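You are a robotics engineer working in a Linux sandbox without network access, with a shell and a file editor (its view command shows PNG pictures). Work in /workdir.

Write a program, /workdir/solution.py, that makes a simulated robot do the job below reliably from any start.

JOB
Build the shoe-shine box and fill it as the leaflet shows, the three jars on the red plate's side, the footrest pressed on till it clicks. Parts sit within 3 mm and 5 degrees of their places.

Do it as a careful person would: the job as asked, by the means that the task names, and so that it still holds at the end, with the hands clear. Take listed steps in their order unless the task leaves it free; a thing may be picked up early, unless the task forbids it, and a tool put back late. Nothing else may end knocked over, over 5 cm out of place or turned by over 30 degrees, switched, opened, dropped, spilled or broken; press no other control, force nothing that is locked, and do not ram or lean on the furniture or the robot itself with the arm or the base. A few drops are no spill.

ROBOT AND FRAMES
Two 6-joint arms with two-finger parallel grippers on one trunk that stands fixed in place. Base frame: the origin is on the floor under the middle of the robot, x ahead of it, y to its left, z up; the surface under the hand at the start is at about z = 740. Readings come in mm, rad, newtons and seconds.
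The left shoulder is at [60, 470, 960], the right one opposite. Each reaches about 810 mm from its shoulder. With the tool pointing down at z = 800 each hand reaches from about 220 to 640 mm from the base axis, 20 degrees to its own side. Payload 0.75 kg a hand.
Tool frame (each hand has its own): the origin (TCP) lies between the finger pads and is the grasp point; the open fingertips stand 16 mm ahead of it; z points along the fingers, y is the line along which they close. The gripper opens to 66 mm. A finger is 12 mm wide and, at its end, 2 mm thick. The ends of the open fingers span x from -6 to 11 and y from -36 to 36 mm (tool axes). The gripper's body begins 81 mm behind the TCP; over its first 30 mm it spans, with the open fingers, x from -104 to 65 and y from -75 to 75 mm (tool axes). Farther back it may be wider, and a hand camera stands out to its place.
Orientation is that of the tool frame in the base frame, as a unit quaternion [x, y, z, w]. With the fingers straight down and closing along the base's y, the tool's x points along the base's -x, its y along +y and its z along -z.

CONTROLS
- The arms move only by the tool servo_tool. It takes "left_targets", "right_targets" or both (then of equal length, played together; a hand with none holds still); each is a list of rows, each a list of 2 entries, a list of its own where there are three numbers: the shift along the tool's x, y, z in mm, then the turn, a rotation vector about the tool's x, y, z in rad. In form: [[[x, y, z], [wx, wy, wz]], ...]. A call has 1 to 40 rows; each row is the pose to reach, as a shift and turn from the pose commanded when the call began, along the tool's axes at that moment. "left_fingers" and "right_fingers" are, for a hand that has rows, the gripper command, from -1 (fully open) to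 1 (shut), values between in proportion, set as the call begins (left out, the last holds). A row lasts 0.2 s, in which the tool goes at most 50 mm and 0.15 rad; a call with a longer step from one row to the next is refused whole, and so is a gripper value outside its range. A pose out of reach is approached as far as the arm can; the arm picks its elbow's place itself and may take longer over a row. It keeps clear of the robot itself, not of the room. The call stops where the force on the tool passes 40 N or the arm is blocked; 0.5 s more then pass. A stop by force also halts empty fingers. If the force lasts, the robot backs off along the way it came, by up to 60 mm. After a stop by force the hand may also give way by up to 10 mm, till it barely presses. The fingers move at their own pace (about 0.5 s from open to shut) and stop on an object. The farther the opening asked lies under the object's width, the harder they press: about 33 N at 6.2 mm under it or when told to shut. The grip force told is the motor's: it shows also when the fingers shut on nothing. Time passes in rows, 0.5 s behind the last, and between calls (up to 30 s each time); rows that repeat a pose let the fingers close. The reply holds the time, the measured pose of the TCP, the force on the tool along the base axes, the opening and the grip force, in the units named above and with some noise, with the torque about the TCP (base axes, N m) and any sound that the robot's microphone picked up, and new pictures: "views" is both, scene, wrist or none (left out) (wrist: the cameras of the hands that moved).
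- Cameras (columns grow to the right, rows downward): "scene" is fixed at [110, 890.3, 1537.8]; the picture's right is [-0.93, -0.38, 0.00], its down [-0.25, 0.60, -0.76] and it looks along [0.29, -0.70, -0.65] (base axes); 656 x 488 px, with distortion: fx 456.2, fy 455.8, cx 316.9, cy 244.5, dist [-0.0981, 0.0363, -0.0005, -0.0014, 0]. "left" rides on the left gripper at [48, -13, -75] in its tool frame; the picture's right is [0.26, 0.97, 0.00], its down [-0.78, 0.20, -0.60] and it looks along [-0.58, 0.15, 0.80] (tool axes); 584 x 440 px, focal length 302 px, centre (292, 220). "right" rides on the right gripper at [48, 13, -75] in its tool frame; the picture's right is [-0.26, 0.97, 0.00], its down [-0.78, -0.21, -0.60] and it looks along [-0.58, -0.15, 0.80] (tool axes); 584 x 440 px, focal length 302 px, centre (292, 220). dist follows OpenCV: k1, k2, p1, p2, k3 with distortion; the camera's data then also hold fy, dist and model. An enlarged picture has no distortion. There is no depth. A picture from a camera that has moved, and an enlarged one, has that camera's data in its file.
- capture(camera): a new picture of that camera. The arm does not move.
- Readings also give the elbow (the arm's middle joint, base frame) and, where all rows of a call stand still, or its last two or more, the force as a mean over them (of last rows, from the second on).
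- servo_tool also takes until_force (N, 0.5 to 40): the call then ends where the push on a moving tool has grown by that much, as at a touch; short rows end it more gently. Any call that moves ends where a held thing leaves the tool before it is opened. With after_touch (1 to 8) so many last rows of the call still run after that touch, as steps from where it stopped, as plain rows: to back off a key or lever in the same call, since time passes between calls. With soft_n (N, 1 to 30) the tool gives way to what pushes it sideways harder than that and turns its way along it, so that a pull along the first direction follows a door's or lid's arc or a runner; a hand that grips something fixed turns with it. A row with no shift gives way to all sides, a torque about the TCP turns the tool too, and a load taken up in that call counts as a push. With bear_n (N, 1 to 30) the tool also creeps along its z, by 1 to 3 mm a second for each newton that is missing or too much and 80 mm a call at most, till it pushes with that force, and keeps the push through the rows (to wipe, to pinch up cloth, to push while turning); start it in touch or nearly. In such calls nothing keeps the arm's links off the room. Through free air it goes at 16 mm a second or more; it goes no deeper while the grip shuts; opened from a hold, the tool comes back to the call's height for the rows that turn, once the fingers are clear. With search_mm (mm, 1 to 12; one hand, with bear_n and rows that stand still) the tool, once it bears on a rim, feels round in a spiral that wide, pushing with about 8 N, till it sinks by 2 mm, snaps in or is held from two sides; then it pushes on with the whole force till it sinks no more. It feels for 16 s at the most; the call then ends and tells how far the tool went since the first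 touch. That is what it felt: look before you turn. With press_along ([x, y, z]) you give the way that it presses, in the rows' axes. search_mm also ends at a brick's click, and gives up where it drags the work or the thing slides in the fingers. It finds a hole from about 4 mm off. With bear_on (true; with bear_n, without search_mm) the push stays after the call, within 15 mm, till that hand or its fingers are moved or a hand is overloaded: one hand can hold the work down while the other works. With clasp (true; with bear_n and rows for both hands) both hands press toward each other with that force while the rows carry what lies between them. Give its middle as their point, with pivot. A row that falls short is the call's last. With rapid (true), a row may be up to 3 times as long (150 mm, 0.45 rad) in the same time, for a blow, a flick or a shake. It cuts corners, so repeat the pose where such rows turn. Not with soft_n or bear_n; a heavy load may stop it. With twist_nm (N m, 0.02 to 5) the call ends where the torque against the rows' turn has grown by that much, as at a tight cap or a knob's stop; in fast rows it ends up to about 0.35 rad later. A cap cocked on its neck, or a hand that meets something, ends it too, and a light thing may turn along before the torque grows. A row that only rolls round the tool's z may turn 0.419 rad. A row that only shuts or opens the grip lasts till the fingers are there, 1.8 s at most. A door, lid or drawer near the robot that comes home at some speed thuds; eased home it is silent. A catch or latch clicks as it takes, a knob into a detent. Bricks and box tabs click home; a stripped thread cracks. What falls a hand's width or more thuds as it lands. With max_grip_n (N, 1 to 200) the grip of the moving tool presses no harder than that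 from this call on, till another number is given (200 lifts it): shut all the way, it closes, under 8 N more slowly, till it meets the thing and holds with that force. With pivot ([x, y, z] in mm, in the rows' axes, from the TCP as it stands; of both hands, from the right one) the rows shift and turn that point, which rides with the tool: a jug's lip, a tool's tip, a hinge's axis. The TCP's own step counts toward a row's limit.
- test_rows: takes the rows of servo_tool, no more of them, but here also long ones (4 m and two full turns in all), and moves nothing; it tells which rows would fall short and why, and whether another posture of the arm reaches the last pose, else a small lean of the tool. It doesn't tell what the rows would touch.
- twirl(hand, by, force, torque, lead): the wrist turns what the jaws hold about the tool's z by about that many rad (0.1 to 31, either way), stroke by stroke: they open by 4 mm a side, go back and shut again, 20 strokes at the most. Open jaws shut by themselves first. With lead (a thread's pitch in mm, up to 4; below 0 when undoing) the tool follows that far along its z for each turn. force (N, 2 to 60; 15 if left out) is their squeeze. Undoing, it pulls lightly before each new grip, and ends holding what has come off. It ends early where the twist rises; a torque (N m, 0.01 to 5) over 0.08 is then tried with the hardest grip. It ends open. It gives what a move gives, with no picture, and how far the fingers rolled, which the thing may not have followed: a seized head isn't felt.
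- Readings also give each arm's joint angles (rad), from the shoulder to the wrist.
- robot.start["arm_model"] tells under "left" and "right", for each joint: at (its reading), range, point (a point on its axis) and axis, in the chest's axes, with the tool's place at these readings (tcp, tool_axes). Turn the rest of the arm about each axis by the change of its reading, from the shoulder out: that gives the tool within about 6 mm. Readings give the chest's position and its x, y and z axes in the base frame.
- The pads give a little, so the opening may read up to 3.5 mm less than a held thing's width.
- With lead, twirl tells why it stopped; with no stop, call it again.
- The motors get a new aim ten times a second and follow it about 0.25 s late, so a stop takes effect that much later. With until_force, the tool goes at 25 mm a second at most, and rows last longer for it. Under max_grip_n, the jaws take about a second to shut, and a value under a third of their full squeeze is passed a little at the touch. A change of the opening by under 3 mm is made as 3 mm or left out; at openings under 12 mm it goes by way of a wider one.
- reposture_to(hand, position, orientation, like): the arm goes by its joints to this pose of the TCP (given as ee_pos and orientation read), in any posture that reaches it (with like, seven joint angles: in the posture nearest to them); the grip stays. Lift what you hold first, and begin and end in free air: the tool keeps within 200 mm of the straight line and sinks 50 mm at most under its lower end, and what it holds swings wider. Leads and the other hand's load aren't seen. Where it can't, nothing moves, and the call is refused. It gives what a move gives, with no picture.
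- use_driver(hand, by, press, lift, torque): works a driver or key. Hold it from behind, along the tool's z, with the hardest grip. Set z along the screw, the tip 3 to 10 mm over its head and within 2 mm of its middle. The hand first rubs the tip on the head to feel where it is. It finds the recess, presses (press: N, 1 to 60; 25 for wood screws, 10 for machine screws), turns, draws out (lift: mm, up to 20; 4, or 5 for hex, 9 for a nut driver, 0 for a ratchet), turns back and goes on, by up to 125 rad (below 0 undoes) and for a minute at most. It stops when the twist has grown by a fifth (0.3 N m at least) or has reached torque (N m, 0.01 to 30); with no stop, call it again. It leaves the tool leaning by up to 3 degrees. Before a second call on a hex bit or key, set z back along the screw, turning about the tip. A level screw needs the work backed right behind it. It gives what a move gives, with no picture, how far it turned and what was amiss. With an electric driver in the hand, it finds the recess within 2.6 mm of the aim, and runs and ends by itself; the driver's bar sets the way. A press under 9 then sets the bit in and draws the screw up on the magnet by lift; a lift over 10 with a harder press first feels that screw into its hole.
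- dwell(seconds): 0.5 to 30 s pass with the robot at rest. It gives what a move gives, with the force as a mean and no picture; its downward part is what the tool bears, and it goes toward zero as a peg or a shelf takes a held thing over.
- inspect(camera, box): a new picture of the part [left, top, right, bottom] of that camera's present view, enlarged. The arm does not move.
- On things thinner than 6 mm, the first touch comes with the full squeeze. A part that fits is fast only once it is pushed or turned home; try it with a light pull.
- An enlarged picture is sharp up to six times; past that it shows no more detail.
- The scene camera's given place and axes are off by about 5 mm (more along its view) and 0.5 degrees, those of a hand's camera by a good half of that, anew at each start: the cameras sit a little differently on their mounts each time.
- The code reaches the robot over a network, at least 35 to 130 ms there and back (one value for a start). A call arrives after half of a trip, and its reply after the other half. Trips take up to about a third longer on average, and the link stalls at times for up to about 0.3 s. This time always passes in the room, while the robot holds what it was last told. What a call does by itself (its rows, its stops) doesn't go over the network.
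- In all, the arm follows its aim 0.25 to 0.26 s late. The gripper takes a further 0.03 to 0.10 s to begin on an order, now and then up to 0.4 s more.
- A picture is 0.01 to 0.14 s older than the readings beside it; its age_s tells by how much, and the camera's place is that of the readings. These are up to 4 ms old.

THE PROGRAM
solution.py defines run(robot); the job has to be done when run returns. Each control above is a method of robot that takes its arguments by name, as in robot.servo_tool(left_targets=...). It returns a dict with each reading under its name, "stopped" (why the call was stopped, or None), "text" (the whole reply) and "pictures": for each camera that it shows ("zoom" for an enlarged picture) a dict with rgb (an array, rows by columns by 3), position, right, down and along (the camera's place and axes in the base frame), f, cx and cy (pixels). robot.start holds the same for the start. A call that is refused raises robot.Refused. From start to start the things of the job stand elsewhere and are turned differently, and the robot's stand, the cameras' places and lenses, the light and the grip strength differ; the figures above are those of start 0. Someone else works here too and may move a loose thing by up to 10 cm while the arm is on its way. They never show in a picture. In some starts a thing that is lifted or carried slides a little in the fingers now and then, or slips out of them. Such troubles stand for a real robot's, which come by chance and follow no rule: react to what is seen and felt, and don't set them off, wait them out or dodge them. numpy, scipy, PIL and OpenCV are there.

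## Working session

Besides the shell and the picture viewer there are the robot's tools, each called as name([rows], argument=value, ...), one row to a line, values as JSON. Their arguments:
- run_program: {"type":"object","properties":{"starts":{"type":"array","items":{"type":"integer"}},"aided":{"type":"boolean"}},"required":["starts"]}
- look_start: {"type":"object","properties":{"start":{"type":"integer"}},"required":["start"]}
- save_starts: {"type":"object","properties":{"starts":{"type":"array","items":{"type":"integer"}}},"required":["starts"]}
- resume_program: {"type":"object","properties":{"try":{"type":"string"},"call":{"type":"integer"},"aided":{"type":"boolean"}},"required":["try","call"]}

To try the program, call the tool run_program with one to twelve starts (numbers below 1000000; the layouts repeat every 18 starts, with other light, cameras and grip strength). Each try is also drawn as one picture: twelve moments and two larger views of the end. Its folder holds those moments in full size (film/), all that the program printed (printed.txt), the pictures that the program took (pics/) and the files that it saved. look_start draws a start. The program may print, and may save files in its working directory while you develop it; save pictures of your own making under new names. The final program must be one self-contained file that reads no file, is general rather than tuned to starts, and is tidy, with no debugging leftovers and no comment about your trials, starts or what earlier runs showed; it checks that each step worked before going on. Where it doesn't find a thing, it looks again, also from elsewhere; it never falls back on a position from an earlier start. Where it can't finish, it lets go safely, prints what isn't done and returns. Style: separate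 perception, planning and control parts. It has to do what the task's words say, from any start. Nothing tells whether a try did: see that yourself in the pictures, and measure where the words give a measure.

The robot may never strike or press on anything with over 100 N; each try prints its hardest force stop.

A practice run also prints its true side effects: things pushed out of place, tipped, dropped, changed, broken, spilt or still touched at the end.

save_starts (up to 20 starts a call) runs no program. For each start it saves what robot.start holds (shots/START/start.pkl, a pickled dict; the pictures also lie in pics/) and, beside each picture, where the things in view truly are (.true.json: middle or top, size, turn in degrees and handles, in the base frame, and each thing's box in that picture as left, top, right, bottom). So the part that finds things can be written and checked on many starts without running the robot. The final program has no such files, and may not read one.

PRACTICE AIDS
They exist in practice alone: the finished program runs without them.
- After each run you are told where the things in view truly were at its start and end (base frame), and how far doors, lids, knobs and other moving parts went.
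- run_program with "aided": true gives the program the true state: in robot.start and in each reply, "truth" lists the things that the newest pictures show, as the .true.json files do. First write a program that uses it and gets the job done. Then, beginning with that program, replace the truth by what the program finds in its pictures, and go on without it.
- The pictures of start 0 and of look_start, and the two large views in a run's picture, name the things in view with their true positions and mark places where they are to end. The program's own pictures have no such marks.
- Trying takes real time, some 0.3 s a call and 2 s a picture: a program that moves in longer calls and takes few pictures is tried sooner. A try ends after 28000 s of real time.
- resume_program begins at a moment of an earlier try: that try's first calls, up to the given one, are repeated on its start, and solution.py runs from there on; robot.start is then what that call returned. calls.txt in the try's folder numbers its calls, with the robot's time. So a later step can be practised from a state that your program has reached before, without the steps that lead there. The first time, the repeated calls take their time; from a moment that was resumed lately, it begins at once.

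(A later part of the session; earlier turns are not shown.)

```bash
cd /workdir && cat src/e_vision.py src/f_search.py
```

```text
# ======================================================================================
# Perception: pictures, colours and edges
# ======================================================================================

def ramp(x, zero, one):
    return np.clip((x - zero) / (one - zero), 0, 1)


def colour_share(colour, tint):
    """How well tints (log RGB, less the table's) go with a named colour, from 0 to 1."""
    red, yellow, light = tint[..., 0] - tint[..., 1], tint[..., 1] - tint[..., 2], tint.max(-1)
    if colour == "tan":
        return ramp(yellow, 0.08, 0.16) * ramp(red, 0.0, 0.06) * ramp(yellow - 1.2 * red, -0.04, 0.04)
    if colour == "walnut":
        return (ramp(red, 0.04, 0.12) * ramp(red, 0.48, 0.40) * ramp(yellow, -0.08, 0.0)
                * ramp(yellow - 1.2 * red, 0.04, -0.04))
    if colour == "brown":
        return ramp(red, 0.35, 0.43) * ramp(red, 0.8, 0.68) * ramp(yellow, 0.06, 0.16)
    if colour == "red":
        return ramp(red, 0.5, 0.75) * ramp(yellow, 0.4, 0.25)
    if colour == "green":
        return ramp(red, -0.08, -0.2) * ramp(yellow, -0.12, -0.02)
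    if colour == "blue":
        return ramp(red, -0.15, -0.3) * ramp(yellow, -0.2, -0.35)
    if colour == "black":
        return ramp(light, -0.35, -0.7) * ramp(np.abs(red), 0.28, 0.18) * ramp(yellow - red / 3, 0.14, 0.04)
    return ramp(np.hypot(red, yellow), 0.2, 0.12) * ramp(light, -0.15, 0.35)


def table_tint(pictures):
    """The log RGB of the commonest light grey in these pictures."""
    tints = np.vstack([np.log(p.smooth[::4, ::4].reshape(-1, 3) + 8) for p in pictures])
    tints = tints[tints[:, 1] > np.log(70)]
    hues, centre = np.diff(tints, axis=1), vec(0.12, -0.04)
    for radius in (0.16, 0.1, 0.07, 0.05, 0.05):
        near = norm(hues - centre, 1) < radius
        if near.any():
            centre = np.median(hues[near], axis=0)
    return np.median(tints[norm(hues - centre, 1).argsort()[:len(hues) // 6]], axis=0).astype(np.float32)


class Camera(Frame):
    def __init__(self, T, parent):
        super().__init__(T, parent)
        self.grey = np.log(np.float32([118, 133, 128]))


class View:
    """A camera with its lens, and the robot's own parts that may screen things from it."""

    def __init__(self, camera, screens, focal=FOCAL, centre=PICTURE_SIZE / 2, size=PICTURE_SIZE):
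        self.camera, self.screens = camera, screens
        self.focal, self.centre, self.size = focal, centre - 0.5, size

    def project(self, points):
        """Pixels and depths of points in the base frame."""
        local = apply(inverse(self.camera.world()), points)
        depth = np.maximum(local[..., 2], 1e-3)
        return local[..., :2] / depth[..., None] * self.focal + self.centre, depth

    def holds(self, pixels, border=4):
        return ((pixels > border) & (pixels < self.size - 1 - border)).all(-1)

    def shows(self, points, blockers, but=None):
        """Which of the points are in sight."""
        pixels, depth = self.project(points)
        seen = self.holds(pixels) & (depth > 15)
        seen[seen] = ~hidden(points[seen], self.camera.world()[:3, 3],
                             [b for b in blockers + self.screens if b is not but])
        return seen


class Picture(View):
    def __init__(self, data, camera, screens):
        self.smooth = cv2.GaussianBlur(np.asarray(data["rgb"], np.float32), (0, 0), 0.7)
        self.grain = 0.3 + 2.0 * float(np.median(np.abs(np.diff(self.smooth[::3], axis=1))))
        super().__init__(camera, screens, data["f"], vec(data["cx"], data["cy"]), vec(*self.smooth.shape[1::-1]))
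        self.relight(camera.grey)

    def keep(self, belief):
        """Cuts the picture loose from the moving camera, so that it can be used later on."""
        still = Camera(np.eye(4), self.camera)
        belief.add(still, np.zeros(6))
        belief.attach(still, None)
        self.camera = still
        self.screens = [Body(b.kind, inverse(still.world()) @ b.world(), still) for b in self.screens]

    def beside(self, bodies):
        """1 where the picture shows none of the bodies, else 0."""
        pixels = np.stack(np.meshgrid(*(np.arange(1.5, n, 4) for n in self.size)), -1)
        rays = np.dstack([(pixels - self.centre) / self.focal, np.ones(pixels.shape[:2])])
        T = self.camera.world()
        covered = hidden(apply(T, 1000 * rays.reshape(-1, 3)), T[:3, 3], bodies, 0.1)
        free = cv2.erode(np.uint8(~covered).reshape(rays.shape[:2]), np.ones((3, 3), np.uint8))
        return cv2.resize(free, self.smooth.shape[1::-1], interpolation=cv2.INTER_NEAREST)

    def unscreened(self):
        return self.beside(self.screens)

    def sample(self, pixels):
        pixels = pixels.astype(np.float32)
        return cv2.remap(self.smooth, pixels[..., 0], pixels[..., 1], cv2.INTER_CUBIC,
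                         borderMode=cv2.BORDER_REPLICATE).clip(0, None)

    def relight(self, grey):
        """Takes the table's usual tint in this camera, and allows for this picture's exposure."""
        tints = np.log(self.smooth[::4, ::4].reshape(-1, 3) + 8) - grey
        table = tints[(norm(np.diff(tints), 1) < 0.06) & (np.abs(tints[:, 1]) < 0.45), 1]
        self.grey = grey + np.float32(np.median(table) if len(table) > 0.1 * len(tints) else 0)

    def tint(self, rgb):
        return np.log(rgb + 8) - self.grey


def hidden(points, eye, blockers, depth=1.5):
    """Which points have one of the blockers between them and the eye."""
    result = np.zeros(len(points), bool)
    rays = points - eye
    for body in blockers:
        T = body.world()
        middle = apply(T, body.shape.middle) - eye
        along = np.clip(rays @ middle / (rays * rays).sum(1), 0, 1)
        near = np.flatnonzero(~result & (norm(along[:, None] * rays - middle, 1) < body.shape.radius))
        if len(near):
            back = inverse(T)
            result[near] = body.shape.crossing(apply(back, points[near]), apply(back, eye)) > depth
    return result


class Edges:
    """Samples along the edges of a body at the pose T that a picture should show."""

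    def __init__(self, picture, body, T, blockers):
        self.picture, self.colour = picture, body.kind.colour
        camera = picture.camera.world()
        eye = apply(inverse(T), camera[:3, 3])
        points, tangents, outward, edge = body.shape.contour(eye)
        pixels, depth = picture.project(apply(T, points))
        along = (picture.project(apply(T, points + 0.1 * tangents))[0] - pixels) * 10
        length = norm(along, 1)
        length *= picture.holds(pixels) & (depth > 15) & (length > 0.25 * picture.focal / depth)
        density = 1.2 / np.sqrt(np.bincount(edge, length)[edge] + 10)
        k = np.flatnonzero(np.diff(np.floor(np.cumsum(length * density) + 0.5), prepend=0))
        k = k[body.shape.crossing(points[k] + 0.05 * outward[k], eye) < 0.3]
        k = k[picture.shows(apply(T, points[k]), blockers, body)]

        self.points, self.pixels, self.edge, self.scale = points[k], pixels[k], edge[k], picture.focal / depth[k]
        self.along = unit(along[k])
        across = self.along[:, ::-1] * (-1, 1)
        ray = (self.pixels - picture.centre) / picture.focal
        slope = np.c_[across, -(across * ray).sum(1)] * self.scale[:, None] @ camera[:3, :3].T @ T[:3, :3]
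        sign = np.where((slope * outward[k]).sum(1, keepdims=True) < 0, -1, 1)
        self.across = sign * across
        self.J = sign * np.c_[slope, np.cross(self.points, slope)]

    def __len__(self):
        return len(self.edge)

    def promise(self):
        """The information about the body's pose that these edges would give."""
        weight = 1 / (np.bincount(self.edge)[self.edge] * (0.2 ** 2 + (0.1 * self.scale) ** 2) + 0.5 ** 2)
        return self.J.T @ (self.J * weight[:, None])

    def crowded(self):
        """Which samples have another edge so close beside them that the two blur into one."""
        apart = self.pixels[:, None] - self.pixels
        return ((np.abs((apart * self.across).sum(2)) < 2.5) & (np.abs((apart * self.along).sum(2)) < 10)
                & (np.abs(self.across @ self.across.T) > 0.95) & (self.edge[:, None] != self.edge)).any(1)

    def steps(self, reach):
        """Offsets across each sample, every half pixel, and how clear a step of colour lies there."""
        pad = 6
        offsets = np.arange(-2 * reach - pad - 1, 2 * reach + pad + 2) / 2
        line = self.pixels[:, None] + offsets[:, None] * self.across[:, None]
        rgb = sum(self.picture.sample(line + t * self.along[:, None]) for t in (-1.5, 0, 1.5)) / 3
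        slope = norm(rgb[:, 2:] - rgb[:, :-2], 2)
        before, peak, after = (slope[:, pad + k:slope.shape[1] - pad + k] for k in (-1, 0, 1))
        rise = peak - 0.6 * np.minimum(slope[:, :-2 * pad], slope[:, 2 * pad:])
        inside = rgb[:, pad - 3:-pad - 5]
        faint = self.picture.grain + 0.012 * inside.mean(2)
        clear = ramp(rise / faint, 0.7, 2.5) * (0.7 + 0.3 * ramp(rise / faint, 2.5, 10))
        clear *= (peak > before) & (peak >= after)
        clear *= 0.3 + 0.7 * np.sqrt(colour_share(self.colour, self.picture.tint(inside)))
        return offsets[pad + 1:-pad - 1] + 0.25 * (before - after) / np.minimum(before - 2 * peak + after, -1e-6), clear

    def nearest(self, reach):
        """The offset of the likeliest step near each sample, and its weight."""
        offsets, clear = self.steps(reach)
        best = (clear * np.exp(-0.5 * (offsets / (0.5 * reach)) ** 2)).argmax(1)
        rows = np.arange(len(self))
        return offsets[rows, best].clip(-reach, reach), clear[rows, best]


def consensus(J, clear, reach, rng):
    """The unit-normal errors x at which most samples, shifted by J x pixels, meet a step."""
    x = rng.normal(size=(1500, J.shape[1])) * 1.2
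    x[0] = 0
    rows = np.arange(len(J)) * (clear.shape[1] + 2)
    worth = min(1.0, 60 / len(J))
    shape = np.linalg.inv(np.linalg.cholesky(J.T @ J / len(J) + np.eye(J.shape[1]) * reach ** 2 / 200))
    for width in np.geomspace(max(reach / 7, 1.0), 0.7, 5):
        radius = int(4 * width)
        padded = np.pad(clear, ((0, 0), (radius, radius)))
        score = np.max([padded[:, k:k + clear.shape[1]] * np.exp(-0.5 * ((k - radius) / (2 * width)) ** 2)
                        for k in range(2 * radius + 1)], axis=0)
        score = np.pad(score, ((0, 0), (1, 1))).ravel().astype(np.float32)
        columns = (2 * (x @ J.T + reach) + 1.5).clip(0, clear.shape[1] + 1).astype(int)
        order = np.argsort(0.5 * (x * x).sum(1) - worth * score[rows + columns].sum(1))
        best = x[order[:40]]
        x = np.repeat(best, 20, axis=0) + rng.normal(size=(800, J.shape[1])) @ shape * (0.5 * width)
        x[:40] = best
    return best[0]


class Match:
    """The pose at which a body's edges fit some pictures best, given a doubt about its pose."""

    def __init__(self, body, pictures, doubt, blockers, start=None):
        self.body, self.pictures, self.blockers = body, pictures, blockers
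        self.start = body.world() if start is None else start
        self.T, self.information, self.support, self.count, self.strain = self.start, np.zeros((6, 6)), 0.0, 0, 0.0
        values, vectors = np.linalg.eigh(doubt)
        self.root = vectors * np.sqrt(values.clip(1e-12, None))
        self.x = np.zeros(6)
        for reach in self._search():
            self._refine(reach)

    def _edges(self):
        found = (Edges(picture, self.body, self.T, self.blockers) for picture in self.pictures)
        return [edges for edges in found if len(edges)]

    def _move(self, x):
        self.x, self.strain = x, float(norm(x))
        self.T = self.start @ twist(self.root @ x)

    def _search(self):
        self.edges = self._edges()
        if sum(map(len, self.edges)) < 6:
            return ()
        J = np.vstack([edges.J for edges in self.edges]) @ self.root
        reach = int(min(3 * np.percentile(norm(J, 1), 90) + 2, 60))
        if reach <= 3:
            return 3, 2
        clear = np.vstack([edges.steps(reach)[1] for edges in self.edges])
        self._move(consensus(J, clear, reach, np.random.default_rng(0)))
        return (5, 3, 2) if reach > 12 else (3, 2)

    def _refine(self, reach):
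        self.edges = self._edges()
        self.count = sum(map(len, self.edges))
        if not self.count:
            return
        J = np.vstack([edges.J for edges in self.edges])
        offsets, clear = map(np.concatenate, zip(*(edges.nearest(reach) for edges in self.edges)))
        noise = np.concatenate([0.35 + 0.6 * edges.crowded() for edges in self.edges])
        scale = np.concatenate([edges.scale for edges in self.edges])
        labels = np.concatenate([edges.edge + 10000 * n for n, edges in enumerate(self.edges)])
        member = (labels == np.unique(labels)[:, None]).astype(float)
        bias = 0.2 ** 2 + (0.1 * member @ scale / member.sum(1)) ** 2
        A, step = np.c_[J, offsets], np.zeros(6)
        for width in np.geomspace(reach, 1.0, 4):
            misfit = (offsets - J @ self.root @ step) / (width * np.maximum(1, 0.25 * scale))
            weight = clear / (1 + misfit ** 2) ** 2 / noise ** 2
            sums = (member * weight) @ A
            normal = A.T @ (A * weight[:, None]) - sums.T @ (sums / (member @ weight + 1 / bias)[:, None])
            step = np.linalg.solve(self.root.T @ normal[:6, :6] @ self.root + np.eye(6),
                                   self.root.T @ normal[:6, 6] - self.x)
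        self.fits = clear * np.exp(-0.5 * misfit ** 2)
        self.support = float(self.fits.mean())
        self.information = normal[:6, :6]
        self._move(self.x + step)


# ======================================================================================
# Perception: finding things
# ======================================================================================

TABLE_AREA = (vec(230, -640), vec(860, 700))


def resting(kind, turn, height):
    """The pose of a thing that is turned so and rests at that height, centred on the origin."""
    corners = np.vstack(kind.shape.corners) @ turn.T
    middle = turn @ kind.shape.middle
    return pose(turn, (-middle[0], -middle[1], height - corners[:, 2].min()))


def level_doubt(T, across, up, tilt, yaw):
    """The covariance, in its own axes, of a thing that may be off so much in the room's axes."""
    root = np.kron(np.eye(2), T[:3, :3].T) * spread(across, across, up, tilt, tilt, yaw)
    return root @ root.T


class Chart:
    """How strongly a colour shows, taking many pictures together, in the space over the table."""

    CELL = 3.0

    def __init__(self, colour, pictures, known, area):
        self.pictures, self.low = pictures, area[0]
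        self.size = tuple(((area[1] - area[0]) / self.CELL).astype(int))
        explained = [body for body in known if body.kind.colour == colour]
        self.shares = [np.uint8(255 * colour_share(colour, p.tint(p.smooth))) * p.unscreened * p.beside(explained)
                       for p in pictures]

    def layer(self, z):
        total, weights = np.zeros((2, *self.size[::-1]), np.float32)
        plane = np.array([[self.CELL, 0, self.low[0]], [0, self.CELL, self.low[1]], [0, 0, z], [0, 0, 1]])
        for p, share in zip(self.pictures, self.shares):
            H = np.c_[np.eye(3, 2) * p.focal, np.r_[p.centre, 1]] @ inverse(p.camera.world())[:3] @ plane
            depth = H[2, 0] * np.arange(self.size[0]) + H[2, 1] * np.arange(self.size[1])[:, None] + H[2, 2]
            weight = np.float32((depth > 30) * (250 / np.maximum(depth, 200)) ** 3)
            for sums, image in ((total, share), (weights, p.unscreened)):
                sums += weight * cv2.warpPerspective(image, H, self.size, flags=cv2.WARP_INVERSE_MAP)
        return total / 255 / (weights + 0.03)

    def _stencils(self, kind, rest):
        """For some heights, the chart's layer and a stencil: positive in the thing, negative round it."""
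        half = int((kind.shape.radius + 14) / self.CELL)
        x, y = np.meshgrid(*[np.arange(-half, half + 1) * self.CELL] * 2)
        stencils = []
        for z in np.quantile(apply(rest, kind.shape.spots)[:, 2], (0.25, 0.6, 0.93)):
            points = apply(inverse(rest), np.c_[x.ravel(), y.ravel(), np.full(x.size, z)])
            distance = kind.shape.distance(points).reshape(x.shape)
            inside, outside = distance < 1, (distance > 4) & (distance < 14)
            stencils.append((self.layer(z), np.float32(inside / (inside.sum() + 1) - 0.7 * outside / outside.sum())))
        return half, stencils

    def peaks(self, kind, rest):
        """The poses, turned and shifted from `rest`, at which the colours suggest such a thing."""
        half, stencils = self._stencils(kind, rest)
        period = 2 * np.pi / (max(len(kind.same), len(kind.alike)) if rest[2, 2] > 0.9 else 1)
        best, yaws = np.zeros((2, *self.size[::-1]), np.float32)
        for yaw in np.linspace(0, period, int(period * kind.shape.radius / 9) + 1, endpoint=False):
            turn = cv2.getRotationMatrix2D((half, half), -yaw / RAD, 1)
            score = sum(cv2.filter2D(layer, -1, cv2.warpAffine(s, turn, s.shape), borderType=cv2.BORDER_CONSTANT)
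                        for layer, s in stencils) / len(stencils)
            yaws[score > best] = yaw
            best = np.maximum(best, score)
        rows, columns = np.nonzero((best == cv2.dilate(best, np.ones((9, 9), np.uint8))) & (best > 0.1))
        order = np.argsort(-best[rows, columns])[:60]
        return [upright(*(self.low + self.CELL * vec(c, r)), 0, yaws[r, c]) @ rest
                for r, c in zip(rows[order], columns[order])]


def in_sight(body, picture, blockers):
    """The pixels of those of a body's spots that the picture shows, and their share of all."""
    points = apply(body.world(), body.shape.spots)
    seen = picture.shows(points, blockers, body)
    return picture.project(points[seen])[0], seen.mean()


def best_pictures(body, pictures, blockers, count):
    """The pictures that show most of a body, and largest."""
    worth = [in_sight(body, p, blockers)[1] ** 1.5 * p.focal / max(p.project(body.world()[:3, 3])[1], 150)
             for p in pictures]
    return [pictures[k] for k in np.argsort(worth)[::-1][:count] if worth[k] > 0.1]


def colour_fill(body, picture, blockers):
    """The share of a body, as far as it is in sight, that shows its colour."""
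    pixels, share = in_sight(body, picture, blockers)
    return float(colour_share(body.kind.colour, picture.tint(picture.sample(pixels[None]))).mean()) if share else 0.0


def overlap(a, b):
    """The share of the body a that lies inside the body b."""
    return float((b.shape.distance(apply(inverse(b.world()) @ a.world(), a.shape.spots)) < 1).mean())


class Guess:
    """A thing that may be there, fitted to the pictures that show it best."""

    def __init__(self, belief, kind, T, doubt, pictures, blockers):
        self.body = body = Body(kind, T)
        self.pictures = best_pictures(body, pictures, blockers, 4)
        fit = fill = count = 0
        for picture in self.pictures:
            through = adjoint(inverse(body.T) @ picture.camera.world())
            both = doubt + through @ belief.doubt(picture.camera) @ through.T + 1e-9 * np.eye(6)
            match = Match(body, [picture], both, blockers)
            fit += match.support * match.count - 0.5 * match.strain ** 2
            fill += match.count * colour_fill(Body(kind, match.T), picture, blockers)
            count += match.count
            if match.support > 0.4:
                body.T = body.T @ twist(doubt @ np.linalg.solve(both, untwist(inverse(body.T) @ match.T)))
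                doubt = doubt - doubt @ np.linalg.solve(np.eye(6) + match.information @ both, match.information) @ doubt
        self.support, self.fill = fit / (count + 10), fill / (count + 1)
        self.score = self.support * (0.5 + 0.5 * self.fill)


class Scene:
    """The things on the table, as far as they are known."""

    def __init__(self, belief):
        self.belief, self.things = belief, []
        self.footprints = np.zeros((0, 2))

    @property
    def floor(self):
        return next(iter(self.all(FLOOR)), None)

    def all(self, kind):
        return [body for body in self.things if body.kind is kind]

    def on_table(self, points):
        """Which points lie among the places where things have stood, and so over the table."""
        edges = ConvexHull(self.footprints).equations
        return (points[..., :2] @ edges[:, :2].T + edges[:, 2]).max(-1) < 8

    def see(self, body, picture, least=0.45):
        """Fits a body to a picture and, if it fits well, takes that in. Gives the match, or None."""
        match = Match(body, [picture], self.belief.doubt(body, picture.camera), self.things)
        if match.support < least or match.count < 10 or match.strain > 6:
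            return None
        self.belief.update(body, picture.camera, inverse(picture.camera.world()) @ match.T, match.information)
        return match

    def forget(self, body):
        self.things.remove(body)
        self.belief.remove(body)

    def take(self, guess, doubt):
        """Adds a guessed thing to the scene."""
        body = guess.body
        self.things.append(body)
        self.footprints = np.r_[self.footprints, apply(body.T, body.shape.spots)[:, :2]]
        self.belief.begin(body, doubt)
        for picture in guess.pictures:
            self.see(body, picture)
        return body

    def vacant(self, body):
        return all(max(overlap(body, other), overlap(other, body)) < 0.25 for other in self.things)

    def choose(self, kind, count, places, pictures, doubts, least=0.3):
        """Adds the `count` things of a kind that fit the pictures best, starting from `places`."""
        guesses = [Guess(self.belief, kind, T, level_doubt(T, *doubts), pictures, self.things)
                   for place in places for T in place @ pose(rot_z(kind.alike[:1 if kind is FLOOR else None]))]
        self.debug = guesses
        chosen = []
        for guess in sorted(guesses, key=lambda g: -g.score):
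            if len(chosen) < count and guess.score > least and self.vacant(guess.body):
                chosen.append(self.take(guess, level_doubt(guess.body.T, *doubts)))
        return chosen

    def find(self, kind, count, pictures, rests, area=TABLE_AREA, least=0.3):
        """Looks for things of a kind wherever the chart's colours suggest one."""
        chart, places = Chart(kind.colour, pictures, self.things, area), []
        for rest in rests:
            places += itertools.islice((T for T in chart.peaks(kind, rest) if self.vacant(Body(kind, T))), count + 3)
        slack = 25.0 if kind is LEAFLET else 4 + kind.shape.radius / 25
        doubts = slack, 2.0 if kind is POST else 1.0, 0.1, slack / kind.shape.radius / RAD
        return self.choose(kind, count, places, pictures, doubts, least)

    def find_in_rack(self, kind, count, pictures):
        """Looks for boards in the rack's other slots, beside those that are known."""
        boards = [body.world() for body in self.things if body.kind in BOARDS and tilt_of(body.world()) < 0.2]
        places = []
        for T in [board @ shift(y=slot * RACK_PITCH) for board in boards for slot in (-2, -1, 1, 2)]:
            if all(norm(T[:3, 3] - other[:3, 3]) > RACK_PITCH / 2 for other in places + boards):
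                places.append(T)
        return self.choose(kind, count, places, pictures, (2.0, 0.5, 0.5, 0.7))

    def find_missing(self, wanted, pictures, area=TABLE_AREA):
        """Looks for those of the wanted things (kind: number) that are not known."""
        for kind, number in wanted.items():
            if kind in BOARDS and len(self.all(kind)) < number:
                self.find_in_rack(kind, number - len(self.all(kind)), pictures)
            if len(self.all(kind)) < number:
                self.find(kind, number - len(self.all(kind)), pictures, rests_of(kind), area)


def rests_of(kind):
    """How a thing may stand or lie on the table."""
    if kind is FLOOR:
        return [upright(0, 0, TABLE_Z + 20)]
    rests = [resting(kind, np.eye(3), TABLE_Z + (RACK_BASE if kind in BOARDS else 0))]
    if kind is POST:
        rests.append(resting(kind, rot_y(np.pi / 2), TABLE_Z))
    return rests
```

```bash
cd /workdir && cat src/g_grasps.py src/h_planning.py src/i_transfer.py
```

```text
# ======================================================================================
# Planning: where things belong, and how they can be held
# ======================================================================================

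FITS = {POST: (7.0, 12.0), LONG_PANEL: (114.0, 46.0), SHORT_PANEL: (67.0, 46.0), DIVIDER: (74.5, WALL),
        HANDLE: (121.5, WALL), RAIL: (POST_Y, 12.0), FOOTREST: (28.0, 11.0)}


class Goal:
    """A place in the box, in the floor's frame.

    A part meets its mates `span` mm either way along its x, and goes into them by `rise` mm.
    """

    def __init__(self, kind, x, y, z, yaw=0):
        self.kind, self.T, self.body = kind, upright(x, y, z, yaw * RAD), None
        span, self.rise = FITS.get(kind, (20.0, WALL))
        self.mouths = vec((-span, 0, self.rise + kind.shape.low[2]), (span, 0, self.rise + kind.shape.low[2]))


def leaflet_steps():
    """The leaflet's steps in their order; within a step the order is free."""
    corners = ((-1, -1), (1, -1), (1, 1), (-1, 1))
    return [
        [Goal(POST, sx * POST_X, sy * POST_Y, 0, 90 * k) for k, (sx, sy) in enumerate(corners)],
        [Goal(LONG_PANEL, 0, s * POST_Y, 0, 90 + 90 * s) for s in (-1, 1)],
        [Goal(SHORT_PANEL, s * POST_X, 0, 0, 90 * s) for s in (-1, 1)],
        [Goal(DIVIDER, s * DIVIDER_X, 0, 0, 90) for s in (-1, 1)],
        [Goal(HANDLE, 0, 0, 0)],
        [Goal(RAIL, s * POST_X, 0, 46, 90) for s in (-1, 1)],
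        [Goal(kind, s * ITEM_X, -ITEM_Y, 0) for s, kind in ((0, BROWN_JAR), (-1, BLACK_JAR), (1, WHITE_JAR))],
        [Goal(kind, s * ITEM_X, ITEM_Y, 0) for s, kind in ((0, BRUSH), (-1, BOTTLE), (1, CAN))],
        [Goal(FOOTREST, 0, 0, 124)],
    ]


class Grasp:
    """A tool pose in a thing's frame, the thing's width there, and how unwelcome that hold is."""

    def __init__(self, T, width, cost=0.0):
        self.T, self.width, self.cost = T, width, cost
        self.opening = min(FULL_GAP, width + 13)


def pinches(point, closing, width, cost=0.0, ahead=0.0):
    """The grasps that close along an axis on a point, which lies `ahead` of the TCP."""
    y = unit(closing)
    z = unit(np.cross(y, np.cross(-UP, y))) if abs(y[2]) < 0.9 else vec(0, 1, 0)
    square_on = pose(np.c_[np.cross(y, z), y, z], point)
    return [Grasp(square_on @ pose(rot_y(pitch) @ rot_z(roll)) @ shift(z=-ahead), width, cost + ahead / 12)
            for pitch in np.arange(24) * np.pi / 12 for roll in HALVES]


def board_pinches(places, thickness, z=33):
    grasps = []
    for x in places:
        grasps += pinches((x, 0, z), (0, 1, 0), thickness, (x / 55) ** 2)
        grasps += pinches((x, 0, WALL / 2), UP, WALL, 3 + (x / 55) ** 2, 17 - thickness / 2)
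    return grasps


def round_pinches(*levels):
    return [grasp for z, width, cost, ahead in levels for grasp in pinches((0, 0, z), (0, 1, 0), width, cost, ahead)]


def all_pinches(kind):
    if kind is POST:
        return [grasp for closing in np.eye(3)[:2] for z, cost, ahead in ((26, 0, 0), (36, 0.5, 0), (12, 1, 0), (23, 0.5, 8))
                for grasp in pinches((0, 0, z), closing, 28, cost, ahead)]
    if kind is LONG_PANEL:
        return board_pinches((0, -22, 22, -58, 58, -75, 75, -92, 92), 10)
    if kind is SHORT_PANEL:
        return board_pinches((-18, 18, -33, 33, -48, 48), 10)
    if kind is DIVIDER:
        return board_pinches((20, 36, 52), 6)
    if kind is HANDLE:
        return [grasp for x, z, cost in ((0, 120, 0), (22, 118, 0.2), (45, 114, 0.7), (62, 105, 1.3), (62, 60, 2), (0, 30, 2))
                for grasp in pinches((x, 0, z), (0, 1, 0), 10, cost)] + board_pinches((105,), 10)
    if kind is RAIL:
        return [grasp for x in (0, 25, 50) for ahead in (8, 13)
                for grasp in pinches((x, 0, 6), (0, 1, 0), 28, (x / 55) ** 2, ahead)]
    if kind is FOOTREST:
        return [grasp for x, width, cost in ((-18, 39, 0), (-60, 44, 2), (50, 56, 2)) for ahead in (0, 8)
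                for grasp in pinches((x, 0, 16), (0, 1, 0), width, cost, ahead)]
    if kind is BOTTLE:
        return round_pinches((93, 24.6, 0, 0), (95, 24.6, 0, 10), (55, 44, 0.5, 0), (30, 44, 1, 0))
    if kind is CAN:
        return round_pinches((85, 43.4, 0, 0), (92, 43.4, 0, 10), (60, 43.4, 0.3, 0), (35, 43.4, 1, 0))
    if kind is BRUSH:
        return round_pinches((68, 30, 0, 0), (68, 30, 0, 10), (42, 18, 1, 0), (24, 45, 2, 8))
    return round_pinches((45, 46, 0, 0), (54, 47, 0.3, 0), (55, 47, 0, 10), (22, 46, 1, 0))


@functools.cache
def grasps_of(kind):
    """The grasps of a kind that leave room for the hand; its `same` turns give the others."""
    grasps = all_pinches(kind)
    poses, openings = np.array([g.T for g in grasps]), np.array([g.opening for g in grasps])
    room = Space([Body(kind)], ()).hand(poses, openings)
    return [grasp for grasp, free in zip(grasps, room) if free > 2.5]


# ======================================================================================
# Planning: room, routes and viewpoints
# ======================================================================================

FIXTURES = [Body(Kind(name, Shape().block(box).done(), "black")) for name, box in (
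    ("table", (150, 1000, -900, 900, 600, TABLE_Z)), ("platform", (-200, 210, -800, 800, 600, 835)),
    ("trunk", (-200, 140, -330, 330, 600, 1600)))]
BACK_OFF = 45.0


@functools.cache
def skin_of(shape, spacing):
    return shape.skin(spacing)


class Space:
    """Tells how far, up to FAR mm, a hand, an arm or a thing is from some obstacles."""

    FAR = 25.0

    def __init__(self, obstacles, fixtures=FIXTURES):
        self.obstacles = [(inverse(body.world()), body.shape) for body in (*obstacles, *fixtures)]

    def shape(self, poses, shape, spacing):
        points = skin_of(shape, spacing)
        room = np.full(len(poses), self.FAR)
        for back, obstacle in self.obstacles:
            local = back @ poses
            half = (obstacle.high - obstacle.low) / 2 + self.FAR
            reach = np.abs(local[:, :3, :3]) @ (shape.high - shape.middle)
            middles = local[:, :3, :3] @ shape.middle + local[:, :3, 3]
            near = np.flatnonzero((np.abs(middles - obstacle.middle) < half + reach).all(1))
            for some in np.array_split(near, len(near) // 100 + 1) if len(near) else ():
                cloud = apply(local[some], points)
                inside = (np.abs(cloud - obstacle.middle) < half).all(2)
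                if inside.any():
                    distances = np.full(inside.shape, self.FAR)
                    distances[inside] = obstacle.distance(cloud[inside])
                    room[some] = np.minimum(room[some], distances.min(1))
        return room

    def hand(self, poses, gap):
        fingers = [self.shape(poses @ shift(y=sign * gap / 2), shape, 6) for sign, shape in FINGER_SHAPES.items()]
        return np.min(fingers + [self.shape(poses, PALM_SHAPE, 12) - 2], axis=0)

    def arm(self, arm, postures):
        """The room of an arm in these postures, with its fingers and its load as they are."""
        poses = arm.tool.true_pose(postures)
        forearm = joint_frames(arm.side, postures + arm.tool.offsets(postures))[2]
        room = np.minimum(self.hand(poses, arm.gap), self.shape(forearm, FOREARM_SHAPE, 24) - 6)
        if arm.held is not None:
            room = np.minimum(room, self.shape(poses @ arm.held.T, arm.held.shape, 8))
        return room


class Planner:
    def __init__(self, rig, scene):
        self.rig, self.scene = rig, scene
        self.rng = np.random.default_rng(0)

    def standing(self, but=None):
        """The things that are in neither hand."""
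        return [b for b in self.scene.things if b is not but and all(b is not arm.held for arm in self.rig.arms)]

    def space(self, arm):
        """All that an arm can run into now."""
        return Space([b for b in self.scene.things if b is not arm.held] + self.rig.other(arm).bodies)

    def route(self, arm, goal, margin=14.0):
        """Postures that lead from the present one to `goal` with room to spare, or None."""
        space, ends = self.space(arm), np.array([arm.q, goal])
        end_room = space.arm(arm, ends)
        raised = arm.tool.readings_for(shift(z=vec(25, 60, 110, 170))[:, None] @ arm.tool.true_pose(ends)).reshape(-1, 6)
        drawn = arm.tool.readings_for(arm.tool.true_pose(ends) @ shift(z=vec(-30, -80))[:, None]).reshape(-1, 6)
        share = self.rng.uniform(-0.1, 1.1, (70, 1))
        others = ends[0] + share * (ends[1] - ends[0]) + self.rng.normal(size=(70, 6)) * 0.22 - vec(0, 0.35, 0, 0, 0, 0)
        nodes = np.r_[raised, drawn, others]
        nodes = nodes[joint_room(nodes) > 0]
        nodes = np.r_[ends, nodes[space.arm(arm, nodes) > margin]] if len(nodes) else ends
        lengths = norm((nodes[:, None] - nodes) * vec(450, 450, 350, 180, 220, 120), 2) + 10
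        checked = set()
        for _ in range(250):
            before = dijkstra(lengths, indices=1, return_predecessors=True)[1]
            if before[0] < 0:
                break
            path = [0]
            while path[-1] != 1:
                path.append(before[path[-1]])
            for i, j in zip(path, path[1:]):
                if (i, j) not in checked:
                    way = np.linspace(0, lengths[i, j], int(lengths[i, j] / 14) + 3)
                    needed = np.full(len(way), margin)
                    for node, gone in ((i, way), (j, way[::-1])):
                        if node < 2:
                            needed = np.minimum(needed, end_room[node] - 1.5 + 0.1 * gone)
                    if (space.arm(arm, np.linspace(nodes[i], nodes[j], len(way))) < needed).any():
                        lengths[i, j] = lengths[j, i] = 0
                        break
                    checked.add((i, j))
            else:
                return nodes[path[1:]]
        return None

    def viewpoints(self, arm, subjects, focus, aside=()):
        """Postures from which an arm's camera would tell most about some bodies near the points
        `focus`, the best first. What the other camera sees of them now is taken as known."""
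        other = self.rig.other(arm)
        turns = tool_turn(np.arange(24)[:, None] * np.pi / 12, vec(-25, -10, 5, 20, 35, 50) * RAD).reshape(-1, 3, 3)
        rays = unit(vec((0, -0.3, 1), (-0.4, -0.45, 1), (0.4, -0.45, 1), (0, 0.05, 1)))
        targets = apply(arm.camera.T, (vec(130, 175, 240, 330)[:, None, None] * rays).reshape(-1, 3))
        poses = (pose(turns, focus.mean(0))[:, None] @ pose(p=-targets)).reshape(-1, 4, 4)
        postures = arm.tool.readings_for(poses)
        postures = self.rng.permutation(postures[joint_room(postures) > 0.08])[:500]
        space = Space([b for b in self.scene.things if b is not arm.held] + other.bodies + list(aside))
        postures = postures[space.arm(arm, postures) > 20][:150]

        things = [b for b in self.scene.things if b is not arm.held]
        views = []
        for T in arm.tool.true_pose(postures):
            own = [Body(b.kind, T @ b.T) for b in (*arm.fingers.values(), arm.held) if b is not None]
            views.append(View(Frame(T @ arm.camera.T), own + other.bodies))
        sight = [v.shows(focus, [b for b in things if b not in subjects]).mean()
                 / np.sqrt(v.project(focus.mean(0))[1]) for v in views]
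        present = View(other.camera, other.bodies[:2])
        known = [Edges(present, b, b.world(), things).promise() + np.diag(spread(2, 2, 2, 2, 2, 2) ** -2.0) for b in subjects]

        def doubt(k):
            total = 0.0
            for body, information in zip(subjects, known):
                covariance = np.linalg.inv(information + Edges(views[k], body, body.world(), things).promise())
                local = apply(inverse(body.world()), focus)
                for point in local[body.shape.distance(local) < 15]:
                    J = adjoint(pose(p=-point))[:3]
                    total += np.trace(J @ covariance @ J.T)
            return total * (1 + 0.05 * norm(postures[k] - arm.q))

        return [postures[k] for k in sorted(np.argsort(sight)[::-1][:30], key=doubt)]


# ======================================================================================
# Planning: by which hands and grasps a thing gets to its goal
# ======================================================================================

REGRASP_COST, HANDOVER_COST = 4.0, 12.0
MEETING_PLACES = ((380, 0, 960), (380, 0, 1030))
STAGE_RISE = 45.0


def stop_costs(arm, places, grasps, rise, space):
    """For each place and grasp, what it costs to take or leave a thing there: going along the
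    fingers with the hand open, and straight up or down by `rise` with it shut."""
    poses = (places[..., None, :, :] @ np.array([g.T for g in grasps]))
    widths, openings = (np.broadcast_to([getattr(g, size) for g in grasps], poses.shape[:-2])
                        for size in ("width", "opening"))
    stations = [(poses, openings), (poses @ shift(z=-BACK_OFF), openings), (shift(z=rise + 10) @ poses, widths),
                (poses @ shift(z=-BACK_OFF / 2), openings), (shift(z=rise / 2) @ poses, widths)]
    ease, room = np.where(poses[..., 2, 2] < -0.25, 1.0, -1.0), np.full(widths.shape, Space.FAR)
    for (T, _), slack in zip(stations, (-0.03, 0.03, 0.0)):
        live = ease > 0
        ease[live] = np.minimum(ease[live], joint_room(arm.tool.readings_for(T[live])) + slack)
    for T, gap in stations:
        live = (ease > 0) & (room > 1.5)
        room[live] = np.minimum(room[live], space.hand(T[live], gap[live]))
    costs = 1.5 * ramp(ease, 0.3, 0) ** 2 + 2 * ramp(room, 7, 1.5) ** 2 + 2.5 * (1 + poses[..., 2, 2])
    return np.where((ease > 0) & (room > 1.5), costs, np.inf)


def placing_costs(arm, floor, goal, grasps, space):
    """For each grasp, what it costs to put a thing in at its goal, and how it is turned there.

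    A round thing may be set down a little tilted, as it rights itself.
    """
    tilts = vec(0, -7, 7) * RAD if goal.kind.round else vec(0)
    turns = shift(z=23 * np.abs(tilts)) @ pose(rot_z(goal.kind.same))[:, None] @ pose(rot_x(tilts))
    turns = turns.reshape(-1, 4, 4)
    costs = stop_costs(arm, floor @ goal.T @ turns, grasps, goal.rise, space) + 0.3 * turns[:, 2, 3:]
    return costs.min(0) + [g.cost for g in grasps], turns[costs.argmin(0)]


class Transfer:
    """The ways from anywhere to a thing's goal: direct, set down and taken anew, or handed over."""

    def __init__(self, planner, body, goal):
        self.rig, self.scene, self.body, self.goal = planner.rig, planner.scene, body, goal
        self.others = planner.standing(body)
        self.space, self.grasps = Space(self.others), grasps_of(body.kind)
        self.turns = pose(rot_z(body.kind.same))
        self.direct = {arm: self._placing(arm, self.grasps)[0] for arm in self.rig.arms}

    def _placing(self, arm, grasps):
        return placing_costs(arm, self.scene.floor.world(), self.goal, grasps, self.space)

    def stages(self):
        """Poses on the table or the box's floor, between the arms, where the thing can be left."""
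        kind, floor = self.body.kind, self.scene.floor
        attitudes = [rot_z(yaw) for yaw in np.arange(0, 2 * np.pi / len(kind.same) - 1e-6, np.pi / 6)]
        if tilt_of(self.body.world()) > 0.8 and kind is POST:
            attitudes += [rot_z(yaw) @ rot_y(np.pi / 2) @ rot_z(side) for yaw in np.arange(8) * np.pi / 4 for side in QUARTERS]
        x, y = (grid.ravel() for grid in np.meshgrid(np.arange(290, 520, 12), np.arange(-160, 161, 16)))
        reach = np.hypot(x - SHOULDER["left"][0], np.abs(y) + SHOULDER["left"][1])
        on_floor, on_table = Space([b for b in self.others if b is not floor], ()), Space(self.others, ())
        stages = []
        for attitude in attitudes:
            poses = shift(x, y) @ resting(kind, attitude, TABLE_Z)
            corners = apply(poses, list(itertools.product(*zip(kind.shape.low, kind.shape.high))))
            over = (np.abs(apply(inverse(floor.world()), corners)[..., :2]) < (140, 68)).all((1, 2))
            beside = ~over & self.scene.on_table(corners).all(1)
            poses[over, 2, 3] += floor.world()[2, 3] - TABLE_Z
            room = np.zeros(len(poses))
            for some, space in ((over, on_floor), (beside, on_table)):
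                room[some] = np.minimum(*(space.shape(shift(z=z) @ poses[some], kind.shape, 8) for z in (0, 35)))
            for some in (over & (room > 7), beside & (room > 7)):
                if some.any():
                    stages.append(poses[some][(reach - 4 * room)[some].argmin()])
        return np.reshape(stages, (-1, 4, 4))

    def _stage_stops(self, arm, grasps):
        return stop_costs(arm, self.stages[:, None] @ self.turns, grasps, STAGE_RISE, self.space)

    def prospects(self):
        """What the rest of the way costs from each stage, and from each arm's each grasp."""
        holding = np.array([g.cost for g in self.grasps])
        stops = {arm: self._stage_stops(arm, self.grasps).min(1) for arm in self.rig.arms}
        onward = dict(self.direct)
        for _ in range(3):
            staged = REGRASP_COST + np.min([(stops[arm] + onward[arm]).min(1) for arm in onward], axis=0)
            for arm in onward:
                by_stage = (stops[arm] + staged[:, None]).min(0, initial=np.inf) + holding
                onward[arm] = np.minimum(self.direct[arm], by_stage)
        return staged, onward

    def handover(self, giver, given):
        """How the other hand can take the thing from a grasp: cost, its grasp, the giver's pose."""
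        taker, shape = self.rig.other(giver), self.body.shape
        hand = Space([Body(FINGER[sign], given.T @ shift(y=sign * gap / 2)) for sign in (-1, 1)
                      for gap in (given.width, given.opening)] + [Body(PALM, given.T)], ())
        headings = HANDED[giver.side] * vec(20, 45, 70, 95, 120) * RAD
        attitudes = tool_turn(headings[:, None], vec(10, 30, 50, 70, 90) * RAD)[:, :, None] @ rot_z(np.arange(12) * np.pi / 6)
        tools = pose(attitudes.reshape(-1, 1, 3, 3), MEETING_PLACES).reshape(-1, 4, 4)
        tools = tools @ pose(p=-apply(inverse(given.T), shape.middle))
        ease = joint_room(giver.tool.readings_for(tools))
        usable = ease > 0.1
        usable[usable] = np.minimum(self.space.hand(tools[usable], given.width),
                                    self.space.shape(tools[usable] @ inverse(given.T), shape, 8)) > 20
        tools, ease, costs = tools[usable], ease[usable], self.prospects[1][taker]
        for k in np.argsort(costs)[:np.isfinite(costs).sum()]:
            for turn in self.turns[::1 + len(self.turns) // 12]:
                grasp = Grasp(turn @ self.grasps[k].T, self.grasps[k].width)
                way = grasp.T @ shift(z=-BACK_OFF * vec(0, 0.5, 1))
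                if len(tools) and hand.hand(way, grasp.opening).min() > 10:
                    taking = (tools @ inverse(given.T))[:, None] @ way
                    both = np.minimum(ease, joint_room(taker.tool.readings_for(taking)).min(1))
                    best = both.argmax()
                    if both[best] > 0.1 and self.space.hand(taking[best], grasp.opening).min() > 20:
                        return HANDOVER_COST + costs[k], grasp, tools[best]
        return np.inf, None, None

    def pickup(self):
        """The best way to take the thing from where it rests: cost, arm and grasp."""
        stops = {arm: stop_costs(arm, self.body.world() @ self.turns, self.grasps, 30, self.space)
                 for arm in self.rig.arms}

        def options(onward):
            for arm, costs in stops.items():
                total = costs.min(0) + onward[arm]
                for k in np.argsort(total)[:6]:
                    grasp = self.grasps[k]
                    yield total[k], arm, Grasp(self.turns[costs[:, k].argmin()] @ grasp.T, grasp.width)

        def cheapest(some):
            return min(some, key=lambda option: option[0])

        best = cheapest(options(self.direct))
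        if best[0] > REGRASP_COST:
            best = cheapest(options(self.prospects[1]))
        if best[0] == np.inf:
            holding = dict.fromkeys(stops, [g.cost for g in self.grasps])
            best = cheapest([best] + [(cost + self.handover(arm, grasp)[0], arm, grasp)
                                      for cost, arm, grasp in options(holding) if cost < np.inf])
        return best

    def next_move(self, arm):
        """What to do with the thing in a hand: ("place", its turn at the goal), ("stage", a pose),
        ("hand over", (the other hand's grasp, this hand's pose)) or (None, None)."""
        held = Grasp(inverse(self.body.T), arm.gap)
        cost, turn = (column[0] for column in self._placing(arm, [held]))
        if cost < 2 * REGRASP_COST:
            return "place", turn
        costs = self._stage_stops(arm, [held])[..., 0] + self.prospects[0][:, None]
        if min(cost, costs.min(initial=np.inf)) == np.inf:
            cost, *meeting = self.handover(arm, held)
            return ("hand over", meeting) if cost < np.inf else (None, None)
        if cost <= costs.min(initial=np.inf):
            return "place", turn
        stage, turn = np.unravel_index(costs.argmin(), costs.shape)
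        return "stage", self.stages[stage] @ self.turns[turn]
```

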